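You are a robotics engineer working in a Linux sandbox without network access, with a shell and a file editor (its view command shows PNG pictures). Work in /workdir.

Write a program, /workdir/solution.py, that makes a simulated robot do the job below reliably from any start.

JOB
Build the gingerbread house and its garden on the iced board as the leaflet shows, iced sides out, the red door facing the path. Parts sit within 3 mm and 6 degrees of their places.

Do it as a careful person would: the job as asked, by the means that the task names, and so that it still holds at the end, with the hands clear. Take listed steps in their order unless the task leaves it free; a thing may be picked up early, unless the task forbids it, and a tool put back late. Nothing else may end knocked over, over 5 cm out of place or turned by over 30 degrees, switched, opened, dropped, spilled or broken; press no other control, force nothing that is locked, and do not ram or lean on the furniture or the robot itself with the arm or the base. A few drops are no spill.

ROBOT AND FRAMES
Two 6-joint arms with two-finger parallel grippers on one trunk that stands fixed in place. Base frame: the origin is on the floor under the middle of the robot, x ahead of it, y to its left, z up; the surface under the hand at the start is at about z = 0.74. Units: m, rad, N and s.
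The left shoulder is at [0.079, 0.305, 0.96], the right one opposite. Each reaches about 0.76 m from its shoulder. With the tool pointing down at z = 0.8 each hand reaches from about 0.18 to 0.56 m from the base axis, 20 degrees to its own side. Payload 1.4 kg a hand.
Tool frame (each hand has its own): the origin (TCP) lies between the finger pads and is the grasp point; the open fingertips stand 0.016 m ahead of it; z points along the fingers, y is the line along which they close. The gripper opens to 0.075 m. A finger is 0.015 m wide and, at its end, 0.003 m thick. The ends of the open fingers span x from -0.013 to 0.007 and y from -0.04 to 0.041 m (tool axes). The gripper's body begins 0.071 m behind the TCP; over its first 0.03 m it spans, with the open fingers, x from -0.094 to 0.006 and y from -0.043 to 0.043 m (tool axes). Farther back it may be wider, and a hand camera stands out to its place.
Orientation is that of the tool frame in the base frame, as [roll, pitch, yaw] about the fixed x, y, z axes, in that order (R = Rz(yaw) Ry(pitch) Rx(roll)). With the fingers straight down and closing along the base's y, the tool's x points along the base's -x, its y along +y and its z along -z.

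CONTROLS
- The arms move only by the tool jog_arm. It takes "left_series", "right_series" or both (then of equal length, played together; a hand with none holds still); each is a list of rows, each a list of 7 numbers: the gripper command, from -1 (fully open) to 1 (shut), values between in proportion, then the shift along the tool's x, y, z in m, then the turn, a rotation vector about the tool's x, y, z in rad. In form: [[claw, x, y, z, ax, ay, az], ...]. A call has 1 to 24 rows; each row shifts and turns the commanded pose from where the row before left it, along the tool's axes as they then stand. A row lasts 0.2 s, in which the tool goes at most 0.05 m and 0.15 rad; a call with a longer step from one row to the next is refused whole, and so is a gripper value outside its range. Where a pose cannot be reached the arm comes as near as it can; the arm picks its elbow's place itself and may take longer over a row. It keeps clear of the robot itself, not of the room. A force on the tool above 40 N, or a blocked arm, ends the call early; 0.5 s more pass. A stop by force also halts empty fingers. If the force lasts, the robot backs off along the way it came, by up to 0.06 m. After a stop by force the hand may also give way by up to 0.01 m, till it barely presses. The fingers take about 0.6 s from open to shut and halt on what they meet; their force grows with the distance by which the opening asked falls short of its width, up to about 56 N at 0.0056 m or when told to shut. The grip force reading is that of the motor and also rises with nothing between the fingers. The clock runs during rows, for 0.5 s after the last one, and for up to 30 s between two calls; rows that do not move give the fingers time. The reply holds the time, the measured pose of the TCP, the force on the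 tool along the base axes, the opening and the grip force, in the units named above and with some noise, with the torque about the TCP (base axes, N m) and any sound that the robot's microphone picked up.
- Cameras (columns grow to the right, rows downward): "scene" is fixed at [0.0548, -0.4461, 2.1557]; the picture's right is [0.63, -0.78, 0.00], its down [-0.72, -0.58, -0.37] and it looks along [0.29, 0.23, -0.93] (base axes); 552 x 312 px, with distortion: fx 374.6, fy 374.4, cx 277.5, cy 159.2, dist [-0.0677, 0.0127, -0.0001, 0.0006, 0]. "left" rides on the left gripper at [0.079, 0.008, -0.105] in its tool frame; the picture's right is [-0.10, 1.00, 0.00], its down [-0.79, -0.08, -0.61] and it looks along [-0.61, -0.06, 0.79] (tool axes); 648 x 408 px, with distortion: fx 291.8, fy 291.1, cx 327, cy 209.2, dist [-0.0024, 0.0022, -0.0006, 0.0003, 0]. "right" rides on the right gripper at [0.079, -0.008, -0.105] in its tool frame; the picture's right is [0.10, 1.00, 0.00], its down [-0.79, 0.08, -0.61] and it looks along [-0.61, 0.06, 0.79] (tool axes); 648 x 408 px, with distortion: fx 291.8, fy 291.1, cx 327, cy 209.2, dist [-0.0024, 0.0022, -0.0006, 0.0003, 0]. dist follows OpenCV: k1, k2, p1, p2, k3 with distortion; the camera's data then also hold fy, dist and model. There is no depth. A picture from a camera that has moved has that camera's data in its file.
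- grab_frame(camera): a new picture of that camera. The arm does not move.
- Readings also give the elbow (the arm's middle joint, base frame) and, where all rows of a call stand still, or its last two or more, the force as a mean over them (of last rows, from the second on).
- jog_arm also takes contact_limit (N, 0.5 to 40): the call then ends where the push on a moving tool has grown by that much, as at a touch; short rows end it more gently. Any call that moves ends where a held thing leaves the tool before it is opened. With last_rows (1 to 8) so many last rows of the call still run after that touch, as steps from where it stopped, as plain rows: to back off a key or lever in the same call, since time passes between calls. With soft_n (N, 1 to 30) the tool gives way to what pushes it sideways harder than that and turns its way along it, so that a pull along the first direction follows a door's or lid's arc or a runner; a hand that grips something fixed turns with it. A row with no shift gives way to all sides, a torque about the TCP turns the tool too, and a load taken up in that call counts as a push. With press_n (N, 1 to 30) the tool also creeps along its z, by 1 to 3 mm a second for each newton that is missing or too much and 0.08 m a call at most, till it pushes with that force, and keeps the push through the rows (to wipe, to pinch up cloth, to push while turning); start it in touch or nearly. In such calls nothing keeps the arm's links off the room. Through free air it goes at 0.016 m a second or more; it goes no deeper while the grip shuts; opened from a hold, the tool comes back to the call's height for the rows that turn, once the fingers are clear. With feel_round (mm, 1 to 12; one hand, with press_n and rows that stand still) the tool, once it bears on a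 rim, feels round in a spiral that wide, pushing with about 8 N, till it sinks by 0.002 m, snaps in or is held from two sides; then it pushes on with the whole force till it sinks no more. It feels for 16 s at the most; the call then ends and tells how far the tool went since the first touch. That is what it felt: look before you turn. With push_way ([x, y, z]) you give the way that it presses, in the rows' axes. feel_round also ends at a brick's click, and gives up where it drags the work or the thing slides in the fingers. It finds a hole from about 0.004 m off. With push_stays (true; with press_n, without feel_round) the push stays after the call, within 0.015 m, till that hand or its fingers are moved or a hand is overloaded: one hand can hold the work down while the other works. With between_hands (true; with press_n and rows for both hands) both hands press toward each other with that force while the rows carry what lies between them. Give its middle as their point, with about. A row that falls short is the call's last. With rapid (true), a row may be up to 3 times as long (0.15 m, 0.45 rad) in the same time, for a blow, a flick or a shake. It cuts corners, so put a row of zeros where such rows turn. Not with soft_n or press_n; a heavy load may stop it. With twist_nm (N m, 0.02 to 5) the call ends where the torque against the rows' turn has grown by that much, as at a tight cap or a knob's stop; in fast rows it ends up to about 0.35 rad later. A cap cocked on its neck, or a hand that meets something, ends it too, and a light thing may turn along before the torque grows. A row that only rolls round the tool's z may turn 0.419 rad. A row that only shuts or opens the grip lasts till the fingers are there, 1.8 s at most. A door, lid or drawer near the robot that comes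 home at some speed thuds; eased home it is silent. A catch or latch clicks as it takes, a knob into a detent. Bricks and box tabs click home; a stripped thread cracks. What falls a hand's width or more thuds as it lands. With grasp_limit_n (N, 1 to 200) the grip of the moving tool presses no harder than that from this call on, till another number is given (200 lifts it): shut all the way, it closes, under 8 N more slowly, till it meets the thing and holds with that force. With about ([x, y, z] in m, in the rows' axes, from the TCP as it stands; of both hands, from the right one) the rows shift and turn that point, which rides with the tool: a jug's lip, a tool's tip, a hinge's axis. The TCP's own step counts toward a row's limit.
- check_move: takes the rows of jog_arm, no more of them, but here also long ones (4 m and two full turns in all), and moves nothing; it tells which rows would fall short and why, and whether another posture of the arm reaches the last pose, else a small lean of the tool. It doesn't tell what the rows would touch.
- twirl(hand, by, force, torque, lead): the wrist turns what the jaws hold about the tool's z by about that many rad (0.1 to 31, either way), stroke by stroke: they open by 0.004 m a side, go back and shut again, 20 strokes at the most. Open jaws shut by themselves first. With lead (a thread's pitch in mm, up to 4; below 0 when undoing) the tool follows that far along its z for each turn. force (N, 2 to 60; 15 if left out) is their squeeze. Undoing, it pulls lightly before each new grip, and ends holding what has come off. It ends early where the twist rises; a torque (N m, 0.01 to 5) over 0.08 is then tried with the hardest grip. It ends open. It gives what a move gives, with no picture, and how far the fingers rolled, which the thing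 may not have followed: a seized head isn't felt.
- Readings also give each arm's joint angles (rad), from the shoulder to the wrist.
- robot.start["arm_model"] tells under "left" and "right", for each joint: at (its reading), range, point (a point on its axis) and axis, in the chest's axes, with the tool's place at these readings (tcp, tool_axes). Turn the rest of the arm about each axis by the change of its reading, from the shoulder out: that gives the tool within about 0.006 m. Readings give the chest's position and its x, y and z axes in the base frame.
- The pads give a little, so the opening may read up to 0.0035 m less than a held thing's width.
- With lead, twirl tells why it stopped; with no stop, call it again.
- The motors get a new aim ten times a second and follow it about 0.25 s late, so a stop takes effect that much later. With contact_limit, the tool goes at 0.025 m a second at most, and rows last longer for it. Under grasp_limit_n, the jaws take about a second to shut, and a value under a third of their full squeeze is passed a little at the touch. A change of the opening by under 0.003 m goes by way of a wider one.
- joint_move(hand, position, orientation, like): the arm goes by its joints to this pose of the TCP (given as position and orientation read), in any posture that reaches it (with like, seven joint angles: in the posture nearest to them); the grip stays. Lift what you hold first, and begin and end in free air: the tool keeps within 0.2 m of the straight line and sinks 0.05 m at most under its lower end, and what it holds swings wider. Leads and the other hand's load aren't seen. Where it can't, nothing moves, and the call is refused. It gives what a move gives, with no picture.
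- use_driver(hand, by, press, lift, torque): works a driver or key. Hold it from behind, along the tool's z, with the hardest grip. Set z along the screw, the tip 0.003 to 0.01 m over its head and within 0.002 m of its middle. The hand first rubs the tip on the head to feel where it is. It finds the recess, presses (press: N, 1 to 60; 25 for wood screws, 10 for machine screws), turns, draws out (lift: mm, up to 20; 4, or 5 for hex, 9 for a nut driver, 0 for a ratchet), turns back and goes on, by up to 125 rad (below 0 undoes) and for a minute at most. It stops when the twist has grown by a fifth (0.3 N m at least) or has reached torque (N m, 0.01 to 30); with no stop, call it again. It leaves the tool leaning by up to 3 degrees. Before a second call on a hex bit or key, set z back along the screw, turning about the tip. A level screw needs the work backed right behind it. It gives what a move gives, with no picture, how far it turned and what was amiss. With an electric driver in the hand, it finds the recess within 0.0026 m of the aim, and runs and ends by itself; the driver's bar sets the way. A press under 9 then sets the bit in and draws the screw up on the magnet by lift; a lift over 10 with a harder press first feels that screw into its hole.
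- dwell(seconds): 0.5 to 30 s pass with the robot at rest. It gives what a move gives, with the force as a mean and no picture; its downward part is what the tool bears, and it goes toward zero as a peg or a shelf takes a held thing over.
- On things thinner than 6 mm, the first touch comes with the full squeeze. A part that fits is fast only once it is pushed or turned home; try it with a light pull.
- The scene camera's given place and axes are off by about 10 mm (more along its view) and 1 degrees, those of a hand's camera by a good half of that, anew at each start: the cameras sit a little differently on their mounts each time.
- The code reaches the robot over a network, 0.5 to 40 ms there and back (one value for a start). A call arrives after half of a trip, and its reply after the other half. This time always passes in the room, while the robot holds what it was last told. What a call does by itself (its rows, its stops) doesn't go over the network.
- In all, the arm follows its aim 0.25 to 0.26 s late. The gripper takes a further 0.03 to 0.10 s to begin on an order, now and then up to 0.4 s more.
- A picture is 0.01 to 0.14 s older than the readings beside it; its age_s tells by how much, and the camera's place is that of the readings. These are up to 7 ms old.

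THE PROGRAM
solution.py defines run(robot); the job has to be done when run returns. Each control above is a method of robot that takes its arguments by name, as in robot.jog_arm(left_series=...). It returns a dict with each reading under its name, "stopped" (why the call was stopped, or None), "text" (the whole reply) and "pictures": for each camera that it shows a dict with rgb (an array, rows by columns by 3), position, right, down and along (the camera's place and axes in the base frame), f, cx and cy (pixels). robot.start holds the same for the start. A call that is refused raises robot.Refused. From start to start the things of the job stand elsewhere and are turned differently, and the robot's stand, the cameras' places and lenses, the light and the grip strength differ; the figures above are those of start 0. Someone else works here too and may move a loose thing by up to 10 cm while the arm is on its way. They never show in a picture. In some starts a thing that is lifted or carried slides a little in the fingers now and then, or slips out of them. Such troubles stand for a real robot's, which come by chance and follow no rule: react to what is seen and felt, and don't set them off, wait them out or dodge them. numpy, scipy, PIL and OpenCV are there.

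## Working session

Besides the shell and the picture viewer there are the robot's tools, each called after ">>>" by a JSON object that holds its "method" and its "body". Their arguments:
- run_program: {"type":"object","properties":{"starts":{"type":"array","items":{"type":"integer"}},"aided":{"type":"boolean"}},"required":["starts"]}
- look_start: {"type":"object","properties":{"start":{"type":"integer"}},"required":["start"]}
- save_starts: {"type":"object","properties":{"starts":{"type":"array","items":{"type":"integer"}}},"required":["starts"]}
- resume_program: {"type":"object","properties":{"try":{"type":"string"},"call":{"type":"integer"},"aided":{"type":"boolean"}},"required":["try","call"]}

Start 0 reads:
time: 0.0
left_position: [0.3067, 0.3749, 0.9619]
left_orientation: [-3.141, -0.014, -3.135]
left_force: [0.1, -0.1, 0.2]
left_wrist_torque: [-0.02, 0.01, 0.0]
left_grip_width: 0.0749
left_finger_force: 0.0
left_joint angles: [-0.251, 0.122, 0.0, 1.77, 1.264, 1.574, -0.244]
left_elbow: [0.1097, 0.3118, 1.2242]
right_position: [0.3018, -0.3587, 0.9634]
right_orientation: [3.133, 0.018, -3.129]
right_force: [0.5, 0.0, -0.3]
right_wrist_torque: [0.01, 0.0, 0.04]
right_grip_width: 0.075
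right_finger_force: 0.0
right_joint angles: [-0.208, 0.061, 0.0, 1.824, 1.241, 1.559, -0.22]
right_elbow: [0.0956, -0.3063, 1.2219]
chest position: [0.0001, 0.0001, 0.9598]
chest axes: [[1.0, 0.0, 0.0], [0.0, 1.0, 0.0], [0.0, 0.0, 1.0]]
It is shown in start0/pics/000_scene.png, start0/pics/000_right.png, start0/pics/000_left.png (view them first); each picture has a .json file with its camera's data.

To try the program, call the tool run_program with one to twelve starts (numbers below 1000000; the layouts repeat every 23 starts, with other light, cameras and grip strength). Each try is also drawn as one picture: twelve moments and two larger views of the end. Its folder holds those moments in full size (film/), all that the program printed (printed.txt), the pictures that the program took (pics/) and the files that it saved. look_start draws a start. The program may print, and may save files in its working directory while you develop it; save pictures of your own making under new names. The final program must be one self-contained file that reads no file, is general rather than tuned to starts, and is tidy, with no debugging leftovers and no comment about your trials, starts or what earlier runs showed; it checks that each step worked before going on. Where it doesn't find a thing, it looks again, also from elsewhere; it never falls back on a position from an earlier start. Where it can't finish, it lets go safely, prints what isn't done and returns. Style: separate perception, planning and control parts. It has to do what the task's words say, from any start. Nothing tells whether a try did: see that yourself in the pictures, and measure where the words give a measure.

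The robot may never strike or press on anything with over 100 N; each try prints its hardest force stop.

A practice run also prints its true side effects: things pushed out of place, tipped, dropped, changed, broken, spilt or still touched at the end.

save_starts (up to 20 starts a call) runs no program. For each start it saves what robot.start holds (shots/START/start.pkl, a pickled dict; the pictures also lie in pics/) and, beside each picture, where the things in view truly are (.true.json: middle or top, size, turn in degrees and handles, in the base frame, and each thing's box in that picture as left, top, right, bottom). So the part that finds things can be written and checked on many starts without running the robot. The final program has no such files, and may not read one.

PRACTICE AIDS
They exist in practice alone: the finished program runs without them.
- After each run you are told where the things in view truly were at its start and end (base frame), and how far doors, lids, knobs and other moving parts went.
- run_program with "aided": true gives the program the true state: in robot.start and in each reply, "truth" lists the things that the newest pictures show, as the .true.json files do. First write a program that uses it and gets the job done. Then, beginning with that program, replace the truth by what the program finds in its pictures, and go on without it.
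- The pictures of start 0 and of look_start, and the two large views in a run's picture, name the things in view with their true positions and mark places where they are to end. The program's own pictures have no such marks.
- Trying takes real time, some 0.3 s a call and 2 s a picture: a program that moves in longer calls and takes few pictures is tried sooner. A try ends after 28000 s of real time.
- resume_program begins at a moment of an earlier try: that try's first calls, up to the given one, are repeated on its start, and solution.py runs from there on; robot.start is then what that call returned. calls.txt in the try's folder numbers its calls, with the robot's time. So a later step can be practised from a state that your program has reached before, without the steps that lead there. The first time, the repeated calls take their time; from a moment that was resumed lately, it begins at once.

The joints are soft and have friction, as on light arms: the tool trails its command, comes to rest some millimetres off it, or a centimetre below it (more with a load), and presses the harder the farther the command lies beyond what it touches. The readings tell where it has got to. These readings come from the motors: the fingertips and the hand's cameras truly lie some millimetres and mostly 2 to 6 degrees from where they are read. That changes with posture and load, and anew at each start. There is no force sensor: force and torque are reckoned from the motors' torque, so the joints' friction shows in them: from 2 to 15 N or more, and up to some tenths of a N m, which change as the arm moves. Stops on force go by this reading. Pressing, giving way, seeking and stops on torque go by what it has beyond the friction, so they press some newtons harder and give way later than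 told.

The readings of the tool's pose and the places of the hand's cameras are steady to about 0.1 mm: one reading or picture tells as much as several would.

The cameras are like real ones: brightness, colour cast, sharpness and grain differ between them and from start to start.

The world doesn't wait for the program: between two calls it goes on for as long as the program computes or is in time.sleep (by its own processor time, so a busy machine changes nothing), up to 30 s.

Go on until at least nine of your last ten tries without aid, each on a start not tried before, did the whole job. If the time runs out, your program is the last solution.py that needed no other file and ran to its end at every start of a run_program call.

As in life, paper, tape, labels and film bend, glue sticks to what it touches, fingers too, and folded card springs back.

```bash
cd /workdir; ls -laR . | head -60; for f in start0/pics/*.json; do echo $f; cat $f; echo; done; nproc; free -g; python3 -c "import cv2, scipy, numpy; print(cv2.__version__, scipy.__version__, numpy.__version__)"
```

```text
.:
total 16
drwxr-xr-x  4 agent agent 4096 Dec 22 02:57 .
drwxr-xr-x 22 root  root  4096 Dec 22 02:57 ..
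drwxr-xr-x  2 agent agent 4096 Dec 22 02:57 pics
drwxr-xr-x  3 agent agent 4096 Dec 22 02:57 start0

./pics:
total 8
drwxr-xr-x 2 agent agent 4096 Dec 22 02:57 .
drwxr-xr-x 4 agent agent 4096 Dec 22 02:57 ..

./start0:
total 12
drwxr-xr-x 3 agent agent 4096 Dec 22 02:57 .
drwxr-xr-x 4 agent agent 4096 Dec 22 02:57 ..
drwxr-xr-x 2 agent agent 4096 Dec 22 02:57 pics

./start0/pics:
total 908
drwxr-xr-x 2 agent agent   4096 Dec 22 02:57 .
drwxr-xr-x 3 agent agent   4096 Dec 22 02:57 ..
-rw-r--r-- 1 agent agent    276 Jan  1  1970 000_left.json
-rw-r--r-- 1 agent agent 307222 Jan  1  1970 000_left.png
-rw-r--r-- 1 agent agent    277 Jan  1  1970 000_right.json
-rw-r--r-- 1 agent agent 334411 Jan  1  1970 000_right.png
-rw-r--r-- 1 agent agent    276 Jan  1  1970 000_scene.json
-rw-r--r-- 1 agent agent 260638 Jan  1  1970 000_scene.png
start0/pics/000_left.json
{"position": [0.2289, 0.382, 1.0688], "right": [0.0908, 0.9958, -0.001], "down": [0.7957, -0.0719, 0.6014], "along": [0.5988, -0.0554, -0.799], "f": 291.8, "cx": 327.0, "cy": 209.2, "fy": 291.1, "dist": [-0.0024, 0.0022, -0.0006, 0.0003, 0], "model": "radial", "age_s": 0.104}
start0/pics/000_right.json
{"position": [0.2203, -0.3675, 1.0673], "right": [-0.1099, 0.9939, 0.0065], "down": [0.7749, 0.0815, 0.6269], "along": [0.6225, 0.074, -0.7791], "f": 291.8, "cx": 327.0, "cy": 209.2, "fy": 291.1, "dist": [-0.0024, 0.0022, -0.0006, 0.0003, 0], "model": "radial", "age_s": 0.107}
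start0/pics/000_scene.json
{"position": [0.0548, -0.4461, 2.1557], "right": [0.6275, -0.7786, 0.0], "down": [-0.7244, -0.5838, -0.3665], "along": [0.2854, 0.23, -0.9304], "f": 374.6, "cx": 277.5, "cy": 159.2, "fy": 374.4, "dist": [-0.0677, 0.0127, -0.0001, 0.0006, 0], "model": "radial", "age_s": 0.083}
2
               total        used        free      shared  buff/cache   available
Mem:               3           0           3           0           0           3
Swap:              0           0           0
4.12.0 1.16.1 2.3.5
```

View /workdir/start0/pics/000_scene.png

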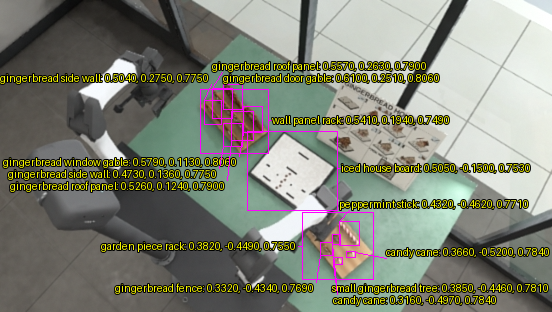

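View /workdir/start0/pics/000_right.png

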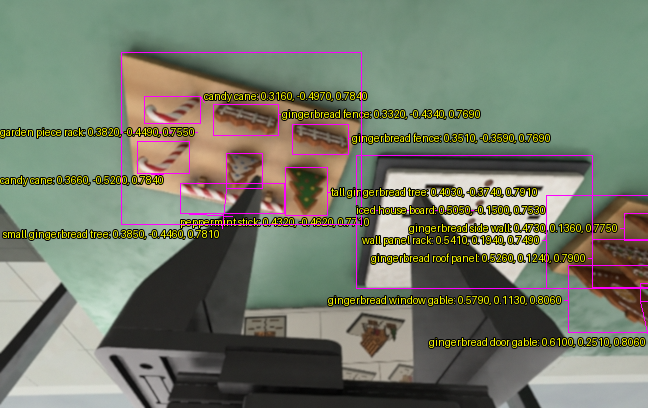

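View /workdir/start0/pics/000_left.png

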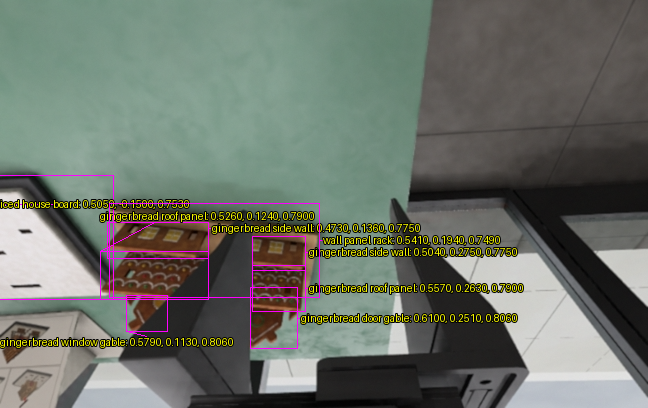

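>>> {"method": "save_starts", "body": {"starts": [0,1,2,3,4,5,6,7,8,9,10,11]}}

```text
shots/0: start.pkl, pics/000_scene.true.json, pics/000_right.true.json, pics/000_left.true.json
shots/1: start.pkl, pics/000_scene.true.json, pics/000_right.true.json, pics/000_left.true.json
shots/2: start.pkl, pics/000_scene.true.json, pics/000_right.true.json, pics/000_left.true.json
shots/3: start.pkl, pics/000_scene.true.json, pics/000_right.true.json, pics/000_left.true.json
shots/4: start.pkl, pics/000_scene.true.json, pics/000_right.true.json, pics/000_left.true.json
shots/5: start.pkl, pics/000_scene.true.json, pics/000_right.true.json, pics/000_left.true.json
shots/6: start.pkl, pics/000_scene.true.json, pics/000_right.true.json, pics/000_left.true.json
shots/7: start.pkl, pics/000_scene.true.json, pics/000_right.true.json, pics/000_left.true.json
shots/8: start.pkl, pics/000_scene.true.json, pics/000_right.true.json, pics/000_left.true.json
shots/9: start.pkl, pics/000_scene.true.json, pics/000_right.true.json, pics/000_left.true.json
shots/10: start.pkl, pics/000_scene.true.json, pics/000_right.true.json, pics/000_left.true.json
shots/11: start.pkl, pics/000_scene.true.json, pics/000_right.true.json, pics/000_left.true.json
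```

>>> {"method": "look_start", "body": {"start": 1}}

```text
time: 0.0
left_position: [0.2858, 0.4241, 1.0034]
left_orientation: [3.138, -0.012, -3.136]
left_force: [-0.4, 1.2, 0.2]
left_wrist_torque: [-0.02, 0.0, 0.01]
left_grip_width: 0.0752
left_finger_force: 0.0
left_joint angles: [-0.426, 0.106, 0.0, 1.623, 1.422, 1.58, -0.422]
left_elbow: [0.1016, 0.32, 1.2227]
right_position: [0.2341, -0.4973, 0.962]
right_orientation: [-3.14, 0.003, 3.135]
right_force: [0.0, 0.1, 0.1]
right_wrist_torque: [0.03, 0.0, 0.01]
right_grip_width: 0.075
right_finger_force: 0.1
right_joint angles: [-0.737, 0.084, 0.0, 1.808, 1.246, 1.569, -0.731]
right_elbow: [0.0905, -0.3294, 1.2227]
chest position: [-0.0001, 0.0001, 0.9599]
chest axes: [[1.0, 0.0, 0.0], [0.0, 1.0, 0.0], [0.0, 0.0, 1.0]]
pictures: runs/002_start1/pics/000_scene.png, runs/002_start1/pics/000_right.png, runs/002_start1/pics/000_left.png
```

```bash
cd /workdir; ls -R shots/0 runs; cat shots/0/pics/000_scene.true.json; echo; python3 -c "
import pickle
d=pickle.load(open('shots/0/start.pkl','rb'))
for k,v in d.items():
    if k=='pictures':
        for kk,vv in v.items(): print(kk,{a:(b.shape if hasattr(b,'shape') else b) for a,b in vv.items()})
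    else: print(k,':',v)
"
```

```text
runs:
002_start1

runs/002_start1:
pics

runs/002_start1/pics:
000_left.json
000_left.png
000_right.json
000_right.png
000_scene.json
000_scene.png

shots/0:
pics
start.pkl

shots/0/pics:
000_left.json
000_left.png
000_left.true.json
000_right.json
000_right.png
000_right.true.json
000_scene.json
000_scene.png
000_scene.true.json
{"time_s": 0.0, "things": [{"name": "gingerbread door gable", "centre": [0.61, 0.251, 0.806], "size": [0.116, 0.007, 0.119], "yaw": -103.0, "tilt": 0, "foot_top_z": [0.747, 0.866], "box": [223, 84, 242, 109]}, {"name": "gingerbread window gable", "centre": [0.579, 0.113, 0.806], "size": [0.116, 0.007, 0.119], "yaw": -103.0, "tilt": 0, "foot_top_z": [0.747, 0.866], "box": [243, 106, 262, 132]}, {"name": "gingerbread side wall", "centre": [0.504, 0.275, 0.775], "size": [0.112, 0.007, 0.058], "yaw": -103.0, "tilt": 0, "foot_top_z": [0.746, 0.804], "box": [204, 100, 221, 124]}, {"name": "gingerbread side wall", "centre": [0.473, 0.136, 0.775], "size": [0.112, 0.007, 0.058], "yaw": -103.0, "tilt": 0, "foot_top_z": [0.746, 0.804], "box": [223, 123, 242, 146]}, {"name": "gingerbread roof panel", "centre": [0.557, 0.263, 0.79], "size": [0.124, 0.007, 0.088], "yaw": -103.0, "tilt": 0, "foot_top_z": [0.746, 0.834], "box": [212, 88, 232, 118]}, {"name": "gingerbread roof panel", "centre": [0.526, 0.124, 0.79], "size": [0.124, 0.007, 0.088], "yaw": -103.0, "tilt": 0, "foot_top_z": [0.746, 0.834], "box": [231, 111, 253, 140]}, {"name": "peppermint stick", "centre": [0.432, -0.462, 0.771], "size": [0.011, 0.011, 0.12], "yaw": -14.0, "tilt": 90, "foot_top_z": [0.766, 0.777], "box": [339, 221, 359, 245]}, {"name": "tall gingerbread tree", "centre": [0.403, -0.374, 0.791], "size": [0.052, 0.007, 0.089], "yaw": -104.0, "tilt":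 0, "foot_top_z": [0.747, 0.836]}, {"name": "small gingerbread tree", "centre": [0.385, -0.446, 0.781], "size": [0.042, 0.007, 0.069], "yaw": -104.0, "tilt": 0, "foot_top_z": [0.747, 0.816], "box": [332, 234, 340, 244]}, {"name": "gingerbread fence", "centre": [0.351, -0.359, 0.769], "size": [0.06, 0.007, 0.044], "yaw": -104.0, "tilt": 0, "foot_top_z": [0.747, 0.791]}, {"name": "gingerbread fence", "centre": [0.332, -0.434, 0.769], "size": [0.06, 0.007, 0.044], "yaw": -104.0, "tilt": 0, "foot_top_z": [0.747, 0.791], "box": [320, 242, 332, 255]}, {"name": "candy cane", "centre": [0.316, -0.497, 0.784], "size": [0.03, 0.008, 0.077], "yaw": -104.0, "tilt": 2, "foot_top_z": [0.745, 0.824], "box": [333, 257, 342, 264]}, {"name": "candy cane", "centre": [0.366, -0.52, 0.784], "size": [0.03, 0.008, 0.077], "yaw": -104.0, "tilt": 2, "foot_top_z": [0.745, 0.824], "box": [346, 251, 355, 257]}, {"name": "garden piece rack", "centre": [0.382, -0.449, 0.755], "size": [0.24, 0.15, 0.031], "yaw": -104.0, "tilt": 0, "foot_top_z": [0.74, 0.771], "box": [302, 212, 373, 279]}, {"name": "iced house board", "centre": [0.505, -0.15, 0.753], "size": [0.274, 0.244, 0.026], "yaw": -90.0, "tilt": 0, "foot_top_z": [0.74, 0.766], "box": [247, 131, 337, 210]}, {"name": "wall panel rack", "centre": [0.541, 0.194, 0.749], "size": [0.29, 0.15, 0.018], "yaw": -103.0, "tilt": 0, "foot_top_z": [0.74, 0.758], "box": [200, 89, 268, 153]}]}
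stopped : None
text : time: 0.0
left_position: [0.3067, 0.3749, 0.9619]
left_orientation: [-3.141, -0.014, -3.135]
left_force: [0.1, -0.1, 0.2]
left_wrist_torque: [-0.02, 0.01, 0.0]
left_grip_width: 0.0749
left_finger_force: 0.0
left_joint angles: [-0.251, 0.122, 0.0, 1.77, 1.264, 1.574, -0.244]
left_elbow: [0.1097, 0.3118, 1.2242]
right_position: [0.3018, -0.3587, 0.9634]
right_orientation: [3.133, 0.018, -3.129]
right_force: [0.5, 0.0, -0.3]
right_wrist_torque: [0.01, 0.0, 0.04]
right_grip_width: 0.075
right_finger_force: 0.0
right_joint angles: [-0.208, 0.061, 0.0, 1.824, 1.241, 1.559, -0.22]
right_elbow: [0.0956, -0.3063, 1.2219]
chest position: [0.0001, 0.0001, 0.9598]
chest axes: [[1.0, 0.0, 0.0], [0.0, 1.0, 0.0], [0.0, 0.0, 1.0]]
time : 0.0
left_position : [0.3067, 0.3749, 0.9619]
left_orientation : [-3.141, -0.014, -3.135]
left_force : [0.1, -0.1, 0.2]
left_wrist_torque : [-0.02, 0.01, 0.0]
left_grip_width : 0.0749
left_finger_force : 0.0
left_joint angles : [-0.251, 0.122, 0.0, 1.77, 1.264, 1.574, -0.244]
left_elbow : [0.1097, 0.3118, 1.2242]
right_position : [0.3018, -0.3587, 0.9634]
right_orientation : [3.133, 0.018, -3.129]
right_force : [0.5, 0.0, -0.3]
right_wrist_torque : [0.01, 0.0, 0.04]
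right_grip_width : 0.075
right_finger_force : 0.0
right_joint angles : [-0.208, 0.061, 0.0, 1.824, 1.241, 1.559, -0.22]
right_elbow : [0.0956, -0.3063, 1.2219]
chest position : [0.0001, 0.0001, 0.9598]
chest axes : [[1.0, 0.0, 0.0], [0.0, 1.0, 0.0], [0.0, 0.0, 1.0]]
scene {'position': (3,), 'right': (3,), 'down': (3,), 'along': (3,), 'f': 374.6, 'cx': 277.5, 'cy': 159.2, 'fy': 374.4, 'dist': (5,), 'model': 'radial', 'age_s': 0.083, 'rgb': (312, 552, 3)}
right {'position': (3,), 'right': (3,), 'down': (3,), 'along': (3,), 'f': 291.8, 'cx': 327.0, 'cy': 209.2, 'fy': 291.1, 'dist': (5,), 'model': 'radial', 'age_s': 0.107, 'rgb': (408, 648, 3)}
left {'position': (3,), 'right': (3,), 'down': (3,), 'along': (3,), 'f': 291.8, 'cx': 327.0, 'cy': 209.2, 'fy': 291.1, 'dist': (5,), 'model': 'radial', 'age_s': 0.104, 'rgb': (408, 648, 3)}
arm_model : {'left': {'at': [-0.25115, 0.12235, 0.0, 1.76959, 1.26344, 1.57411, -0.24365], 'range': [[-2.58309, 3.01942], [-1.53589, 2.05949], [0.0, 0.0], [0.03491, 3.05433], [-1.53589, 1.53589], [0.03491, 3.10669], [-2.05949, 2.05949]], 'point': [[0.06, 0.3, -0.0409], [0.0794, 0.3049, 0.0], [0.0794, 0.3049, 0.0], [0.1106, 0.313, 0.262], [0.3541, 0.3754, 0.2416], [0.3914, 0.385, 0.1671], [0.3526, 0.3752, 0.1323]], 'axis': [[0.0, 0.0, -1.0], [-0.2485, 0.9686, 0.0], [0.0, 0.0, 0.0], [-0.2485, 0.9686, 0.0], [-0.2485, 0.9686, 0.0], [0.9686, 0.2484, -0.0138], [0.0142, 0.0002, 0.9999]], 'slides': [False, False, False, False, False, False, False], 'tcp': [0.3068, 0.3748, 0.002], 'tool_axes': [[-0.9999, -0.0074, 0.0142], [-0.0074, 1.0, -0.0001], [-0.0142, -0.0002, -0.9999]]}, 'right': {'at': [-0.20717, 0.06161, 0.0, 1.82457, 1.24041, 1.5591, -0.21991], 'range': [[-2.58309, 3.01942], [-1.53589, 2.05949], [0.0, 0.0], [0.03491, 3.05433], [-1.53589, 1.53589],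 [0.03491, 3.10669], [-2.05949, 2.05949]], 'point': [[0.06, -0.3, -0.0409], [0.0796, -0.3041, 0.0], [0.0796, -0.3041, 0.0], [0.0955, -0.3074, 0.2635], [0.3416, -0.3592, 0.2445], [0.3814, -0.3676, 0.1711], [0.3433, -0.3591, 0.1353]], 'axis': [[0.0, 0.0, 1.0], [0.2057, 0.9786, 0.0], [0.0, 0.0, 0.0], [0.2057, 0.9786, 0.0], [0.2057, 0.9786, 0.0], [-0.9785, 0.2057, -0.0151], [0.0171, 0.0083, -0.9998]], 'slides': [False, False, False, False, False, False, False], 'tcp': [0.3016, -0.3586, 0.0035], 'tool_axes': [[-0.9998, -0.0127, -0.0172], [-0.0129, 0.9999, 0.008], [0.0171, 0.0083, -0.9998]]}}
```

View /workdir/runs/002_start1/pics/000_scene.png

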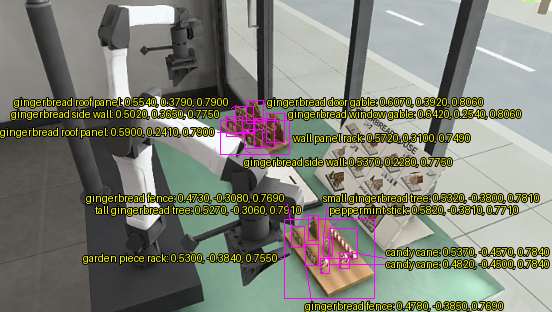

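```bash
cd /workdir; mkdir -p tmp; cat > tmp/mont.py <<'E'
import sys,cv2,numpy as np
def mont(files,cols,out,scale=1,labels=None,rot=False):
    ims=[cv2.imread(f) if isinstance(f,str) else f for f in files]
    if rot: ims=[np.ascontiguousarray(i[::-1,::-1]) for i in ims]
    ims=[cv2.resize(i,None,fx=scale,fy=scale,interpolation=cv2.INTER_CUBIC if scale>1 else cv2.INTER_AREA) for i in ims]
    h=max(i.shape[0] for i in ims);w=max(i.shape[1] for i in ims)
    rows=(len(ims)+cols-1)//cols
    M=np.zeros((rows*h,cols*w,3),np.uint8)
    for k,i in enumerate(ims):
        r,c=divmod(k,cols);M[r*h:r*h+i.shape[0],c*w:c*w+i.shape[1]]=i
        if labels: cv2.putText(M,str(labels[k]),(c*w+4,r*h+16),0,0.55,(0,255,255),2)
    cv2.imwrite(out,M)
if __name__=='__main__':
    mont(sys.argv[4:],int(sys.argv[2]),sys.argv[1],float(sys.argv[3]),[f.split('/')[-1][:-4] for f in sys.argv[4:]])
E
python3 -c "
import sys; sys.path.insert(0,'tmp')
from mont import *
mont([f'shots/{i}/pics/000_scene.png' for i in range(12)],3,'tmp/a.png',1,list(range(12)))
mont([f'shots/{i}/pics/000_{s}.png' for i in range(4) for s in ('left','right')],2,'tmp/b.png',1,None,True)
"
python3 - <<'E'
import json,pickle
for i in range(12):
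    d=pickle.load(open(f'/workdir/shots/{i}/start.pkl','rb'))
    print(i,d['left_position'],d['right_position'],d['pictures']['scene']['position'],d['pictures']['scene']['rgb'].shape,d['pictures']['left']['rgb'].shape,d['pictures']['left']['f'],d['pictures']['left']['dist'], d['chest position'])
    T={}
    for c in ('scene','left','right'):
        for t in json.load(open(f'/workdir/shots/{i}/pics/000_{c}.true.json'))['things']:
            T[(t['name'],tuple(t['centre']))]=t
    for k,t in T.items():
        if 'rack' in k[0] or 'board' in k[0] or 'leaf' in k[0]: print('    ',t['name'],t['centre'],t['size'],t['yaw'])
E
```

```text
0 [0.3067, 0.3749, 0.9619] [0.3018, -0.3587, 0.9634] [ 0.0548 -0.4461  2.1557] (312, 552, 3) (408, 648, 3) 291.8 [-0.0024  0.0022 -0.0006  0.0003  0.    ] [0.0001, 0.0001, 0.9598]
     garden piece rack [0.382, -0.449, 0.755] [0.24, 0.15, 0.031] -104.0
     iced house board [0.505, -0.15, 0.753] [0.274, 0.244, 0.026] -90.0
     wall panel rack [0.541, 0.194, 0.749] [0.29, 0.15, 0.018] -103.0
1 [0.2858, 0.4241, 1.0034] [0.2341, -0.4973, 0.962] [ 0.0777 -1.0647  1.6396] (312, 552, 3) (408, 648, 3) 291.8 [-0.0024  0.0022 -0.0006  0.0003  0.    ] [-0.0001, 0.0001, 0.9599]
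     garden piece rack [0.53, -0.384, 0.755] [0.24, 0.15, 0.031] -86.0
     wall panel rack [0.572, 0.31, 0.749] [0.29, 0.15, 0.018] -76.0
2 [0.3002, 0.3977, 0.9602] [0.2076, -0.5216, 0.9627] [ 0.2141 -0.0759  1.8632] (312, 552, 3) (408, 648, 3) 291.8 [-0.0024  0.0022 -0.0006  0.0003  0.    ] [0.0001, -0.0002, 0.96]
     wall panel rack [0.475, 0.254, 0.749] [0.29, 0.15, 0.018] -79.0
     garden piece rack [0.478, -0.435, 0.755] [0.24, 0.15, 0.031] -98.0
3 [0.2715, 0.4459, 0.9873] [0.251, -0.4775, 0.9616] [0.1829 0.003  1.8492] (312, 552, 3) (408, 648, 3) 291.8 [-0.0024  0.0022 -0.0006  0.0003  0.    ] [0.0001, 0.0, 0.9598]
     wall panel rack [0.459, 0.334, 0.749] [0.29, 0.15, 0.018] -108.0
     garden piece rack [0.569, -0.307, 0.755] [0.24, 0.15, 0.031] -73.0
4 [0.3083, 0.3682, 0.9606] [0.2941, -0.2629, 0.9627] [ 0.1094 -0.1876  2.1665] (312, 552, 3) (408, 648, 3) 291.8 [-0.0024  0.0022 -0.0006  0.0003  0.    ] [-0.0, 0.0003, 0.9601]
     garden piece rack [0.37, -0.462, 0.755] [0.24, 0.15, 0.031] -69.0
     iced house board [0.505, -0.15, 0.753] [0.274, 0.244, 0.026] -90.0
     wall panel rack [0.548, 0.165, 0.749] [0.29, 0.15, 0.018] -96.0
5 [0.3155, 0.1091, 0.9846] [0.2501, -0.4753, 1.0291] [0.2342 0.0465 1.8891] (312, 552, 3) (408, 648, 3) 291.8 [-0.0024  0.0022 -0.0006  0.0003  0.    ] [-0.0001, 0.0001, 0.9599]
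     iced house board [0.505, 0.0, 0.753] [0.274, 0.244, 0.026] -90.0
     wall panel rack [0.522, 0.363, 0.749] [0.29, 0.15, 0.018] -62.0
     garden piece rack [0.55, -0.321, 0.755] [0.24, 0.15, 0.031] -101.0
6 [0.273, 0.4429, 1.0117] [0.2988, -0.1479, 0.9952] [ 0.2623 -0.2346  1.819 ] (312, 552, 3) (408, 648, 3) 291.8 [-0.0024  0.0022 -0.0006  0.0003  0.    ] [0.0001, 0.0001, 0.96]
     iced house board [0.505, 0.0, 0.753] [0.274, 0.244, 0.026] -90.0
     garden piece rack [0.501, -0.321, 0.755] [0.24, 0.15, 0.031] -116.0
     wall panel rack [0.566, 0.333, 0.749] [0.29, 0.15, 0.018] -70.0
7 [0.261, 0.4649, 0.9624] [0.2664, -0.4598, 0.9615] [0.1319 0.0494 1.8366] (312, 552, 3) (408, 648, 3) 291.8 [-0.0024  0.0022 -0.0006  0.0003  0.    ] [0.0001, -0.0001, 0.96]
     garden piece rack [0.45, -0.252, 0.755] [0.24, 0.15, 0.031] -66.0
     wall panel rack [0.553, 0.371, 0.749] [0.29, 0.15, 0.018] -116.0
8 [0.2769, 0.44, 0.9625] [0.3036, -0.1409, 0.9639] [ 0.0465 -0.4428  1.6146] (312, 552, 3) (408, 648, 3) 291.8 [-0.0024  0.0022 -0.0006  0.0003  0.    ] [0.0, -0.0001, 0.96]
     wall panel rack [0.45, 0.351, 0.749] [0.29, 0.15, 0.018] -85.0
     garden piece rack [0.424, -0.332, 0.755] [0.24, 0.15, 0.031] -86.0
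     iced house board [0.505, 0.0, 0.753] [0.274, 0.244, 0.026] -90.0
9 [0.2712, 0.4499, 0.9926] [0.2509, -0.4777, 1.0053] [ 0.1997 -0.0578  1.8692] (312, 552, 3) (408, 648, 3) 291.8 [-0.0024  0.0022 -0.0006  0.0003  0.    ] [-0.0, -0.0001, 0.9599]
     garden piece rack [0.483, -0.31, 0.755] [0.24, 0.15, 0.031] -76.0
     wall panel rack [0.598, 0.347, 0.749] [0.29, 0.15, 0.018] -80.0
10 [0.2868, 0.424, 0.9624] [0.3207, -0.2248, 0.964] [ 0.0689 -0.1937  2.1505] (312, 552, 3) (408, 648, 3) 291.8 [-0.0024  0.0022 -0.0006  0.0003  0.    ] [0.0001, -0.0003, 0.9601]
     garden piece rack [0.386, -0.346, 0.755] [0.24, 0.15, 0.031] -94.0
     iced house board [0.505, -0.05, 0.753] [0.274, 0.244, 0.026] -90.0
     wall panel rack [0.585, 0.278, 0.749] [0.29, 0.15, 0.018] -102.0
11 [0.2604, 0.4656, 1.021] [0.2636, -0.4625, 0.9609] [ 0.2067 -0.0532  1.8623] (312, 552, 3) (408, 648, 3) 291.8 [-0.0024  0.0022 -0.0006  0.0003  0.    ] [-0.0001, -0.0001, 0.9602]
     garden piece rack [0.494, -0.275, 0.755] [0.24, 0.15, 0.031] -81.0
     wall panel rack [0.498, 0.399, 0.749] [0.29, 0.15, 0.018] -89.0
```

View /workdir/tmp/a.png

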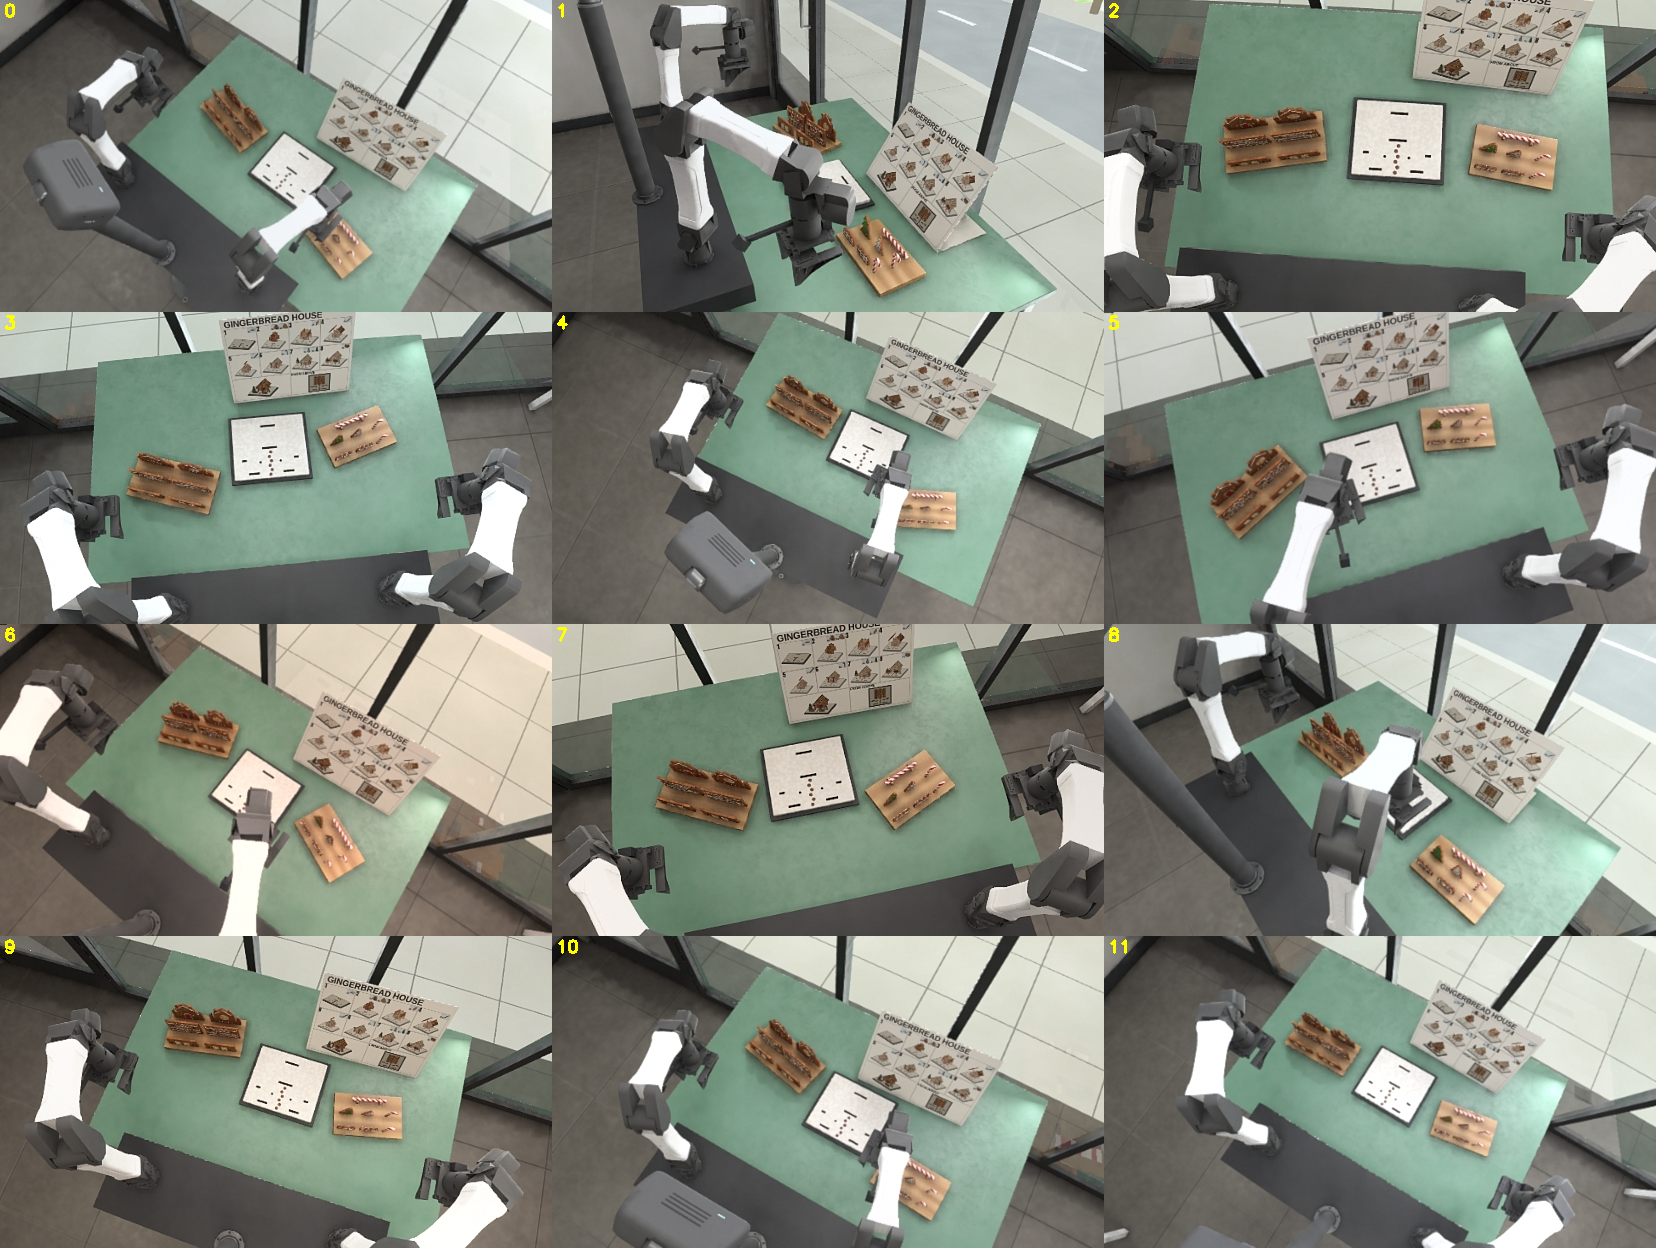

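View /workdir/tmp/b.png

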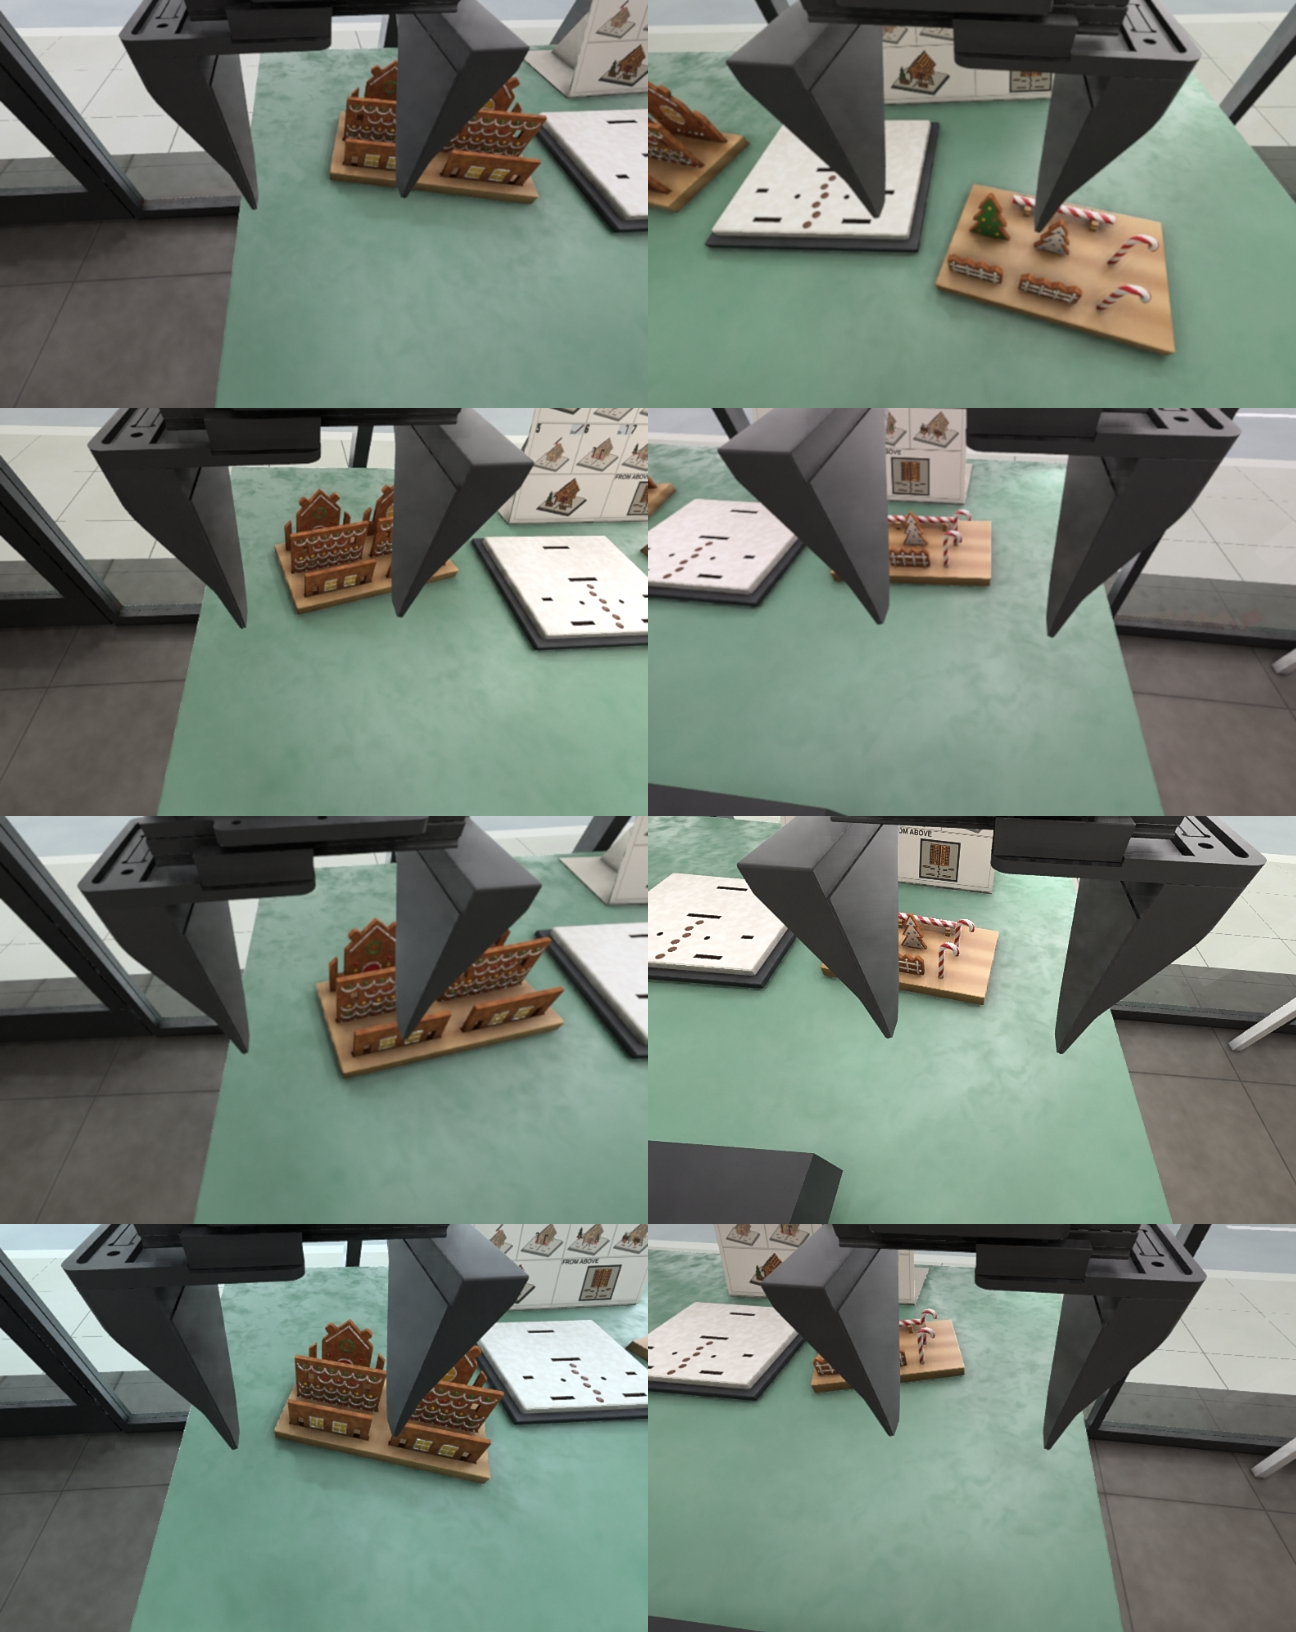

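>>> {"method": "save_starts", "body": {"starts": [12,13,14,15,16,17,18,19,20,21,22]}}

```text
shots/12: start.pkl, pics/000_scene.true.json, pics/000_right.true.json, pics/000_left.true.json
shots/13: start.pkl, pics/000_scene.true.json, pics/000_right.true.json, pics/000_left.true.json
shots/14: start.pkl, pics/000_scene.true.json, pics/000_right.true.json, pics/000_left.true.json
shots/15: start.pkl, pics/000_scene.true.json, pics/000_right.true.json, pics/000_left.true.json
shots/16: start.pkl, pics/000_scene.true.json, pics/000_right.true.json, pics/000_left.true.json
shots/17: start.pkl, pics/000_scene.true.json, pics/000_right.true.json, pics/000_left.true.json
shots/18: start.pkl, pics/000_scene.true.json, pics/000_right.true.json, pics/000_left.true.json
shots/19: start.pkl, pics/000_scene.true.json, pics/000_right.true.json, pics/000_left.true.json
shots/20: start.pkl, pics/000_scene.true.json, pics/000_right.true.json, pics/000_left.true.json
shots/21: start.pkl, pics/000_scene.true.json, pics/000_right.true.json, pics/000_left.true.json
shots/22: start.pkl, pics/000_scene.true.json, pics/000_right.true.json, pics/000_left.true.json
```

```bash
cd /workdir; python3 -c "
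import sys; sys.path.insert(0,'tmp')
from mont import *
mont([f'shots/{i}/pics/000_scene.png' for i in range(12,23)],3,'tmp/a.png',1,list(range(12,23)))
"
python3 - <<'E'
import json,pickle,numpy as np
for i in range(23):
    T={}
    for c in ('scene','left','right'):
        for t in json.load(open(f'/workdir/shots/{i}/pics/000_{c}.true.json'))['things']:
            T[(t['name'],tuple(t['centre']))]=t
    s=''
    for k,t in sorted(T.items()):
        if 'rack' in k[0] or 'board' in k[0] or 'leaf' in k[0]: s+=f"  {t['name'][:6]} {t['centre'][:2]} {t['yaw']}"
    print(i,s)
    if i in (0,1,2,12):
      for rk in ('wall panel rack','garden piece rack'):
        r=[t for t in T.values() if t['name']==rk][0]
        a=np.radians(r['yaw']);R=np.array([[np.cos(a),np.sin(a)],[-np.sin(a),np.cos(a)]])
        for t in T.values():
            l=R@(np.array(t['centre'][:2])-r['centre'][:2])
            if abs(l[0])<.15 and abs(l[1])<.08 and t is not r: print('        ',t['name'],l.round(4),t['yaw']-r['yaw'],t['tilt'])
E
```

```text
0   garden [0.382, -0.449] -104.0  iced h [0.505, -0.15] -90.0  wall p [0.541, 0.194] -103.0
         gingerbread door gable [-0.0711  0.0544] 0.0 0
         gingerbread window gable [0.0704 0.0552] 0.0 0
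         gingerbread side wall [-0.0706 -0.0543] 0.0 0
         gingerbread side wall [ 0.0718 -0.0532] 0.0 0
         gingerbread roof panel [-0.0708  0.0001] 0.0 0
         gingerbread roof panel [0.0716 0.0011] 0.0 0
         peppermint stick [0.0005 0.0517] 90.0 90
         tall gingerbread tree [-0.0779  0.0022] 0.0 0
         small gingerbread tree [-0.0036  0.0022] 0.0 0
         gingerbread fence [-0.0798 -0.0519] 0.0 0
         gingerbread fence [-0.0025 -0.0521] 0.0 0
         candy cane [ 0.0625 -0.0524] 0.0 2
         candy cane [0.0728 0.0017] 0.0 2
1   garden [0.53, -0.384] -86.0  wall p [0.572, 0.31] -76.0
         gingerbread door gable [-0.0711  0.0538] 0.0 0
         gingerbread window gable [0.0713 0.0544] 0.0 0
         gingerbread side wall [-0.0703 -0.0546] 0.0 0
         gingerbread side wall [ 0.0711 -0.0538] 0.0 0
         gingerbread roof panel [-0.0713 -0.0008] 0.0 0
         gingerbread roof panel [0.0713 0.0008] 0.0 0
         peppermint stick [0.0006 0.0521] 90.0 90
         tall gingerbread tree [-0.078   0.0024] 0.0 0
         small gingerbread tree [-0.0039  0.0023] 0.0 0
         gingerbread fence [-0.0798 -0.0516] 0.0 0
         gingerbread fence [-0.0026 -0.0519] 0.0 0
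         candy cane [ 0.0625 -0.0525] 0.0 2
         candy cane [0.0733 0.0019] 0.0 2
2   garden [0.478, -0.435] -98.0  wall p [0.475, 0.254] -79.0
         gingerbread door gable [-0.0721  0.0537] 0.0 0
         gingerbread window gable [0.0707 0.0545] 0.0 0
         gingerbread side wall [-0.0707 -0.0545] 0.0 0
         gingerbread side wall [ 0.0711 -0.0535] 0.0 0
         gingerbread roof panel [-0.0714 -0.0004] 0.0 0
         gingerbread roof panel [0.0704 0.0006] 0.0 0
         peppermint stick [-0.0003  0.0525] 90.0 90
         tall gingerbread tree [-0.0779  0.0012] 0.0 0
         small gingerbread tree [-0.0034  0.0026] 0.0 0
         gingerbread fence [-0.0795 -0.0526] 0.0 0
         gingerbread fence [-0.0008 -0.0516] 0.0 0
         candy cane [ 0.0638 -0.0516] 0.0 2
         candy cane [0.0734 0.0022] 0.0 2
3   garden [0.569, -0.307] -73.0  wall p [0.459, 0.334] -108.0
4   garden [0.37, -0.462] -69.0  iced h [0.505, -0.15] -90.0  wall p [0.548, 0.165] -96.0
5   garden [0.55, -0.321] -101.0  iced h [0.505, 0.0] -90.0  wall p [0.522, 0.363] -62.0
6   garden [0.501, -0.321] -116.0  iced h [0.505, 0.0] -90.0  wall p [0.566, 0.333] -70.0
7   garden [0.45, -0.252] -66.0  wall p [0.553, 0.371] -116.0
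8   garden [0.424, -0.332] -86.0  iced h [0.505, 0.0] -90.0  wall p [0.45, 0.351] -85.0
9   garden [0.483, -0.31] -76.0  wall p [0.598, 0.347] -80.0
10   garden [0.386, -0.346] -94.0  iced h [0.505, -0.05] -90.0  wall p [0.585, 0.278] -102.0
11   garden [0.494, -0.275] -81.0  wall p [0.498, 0.399] -89.0
12   garden [0.561, -0.37] -95.0  wall p [0.375, 0.277] -74.0
         gingerbread door gable [-0.0707  0.0546] 0.0 0
         gingerbread window gable [0.0705 0.0536] 0.0 0
         gingerbread side wall [-0.0715 -0.0534] 0.0 0
         gingerbread side wall [ 0.0707 -0.0546] 0.0 0
         gingerbread roof panel [-0.0716  0.0008] 0.0 0
         gingerbread roof panel [ 0.0706 -0.0005] 0.0 0
         peppermint stick [-0.0005  0.0522] 90.0 90
         tall gingerbread tree [-0.0784  0.0012] 0.0 0
         small gingerbread tree [-0.0042  0.0016] 0.0 0
         gingerbread fence [-0.0798 -0.0521] 0.0 0
         gingerbread fence [-0.0014 -0.0523] 0.0 0
         candy cane [ 0.0627 -0.0517] 0.0 2
         candy cane [0.0731 0.0024] 0.0 2
13   garden [0.452, -0.368] -94.0  wall p [0.456, 0.301] -65.0
14   garden [0.376, -0.329] -94.0  wall p [0.399, 0.272] -97.0
15   garden [0.468, -0.38] -93.0  iced h [0.505, -0.05] -90.0  wall p [0.388, 0.287] -82.0
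16   garden [0.501, -0.481] -87.0  wall p [0.487, 0.182] -113.0
17   garden [0.545, -0.39] -104.0  wall p [0.524, 0.226] -74.0
18   garden [0.52, -0.35] -113.0  wall p [0.52, 0.27] -68.0
19   garden [0.522, -0.383] -94.0  iced h [0.555, -0.05] -90.0  wall p [0.405, 0.27] -105.0
20   garden [0.424, -0.384] -82.0  iced h [0.505, -0.1] -90.0  wall p [0.561, 0.231] -100.0
21   garden [0.502, -0.352] -121.0  iced h [0.505, -0.05] -90.0  wall p [0.368, 0.279] -109.0
22   garden [0.534, -0.405] -114.0  wall p [0.416, 0.252] -78.0
```

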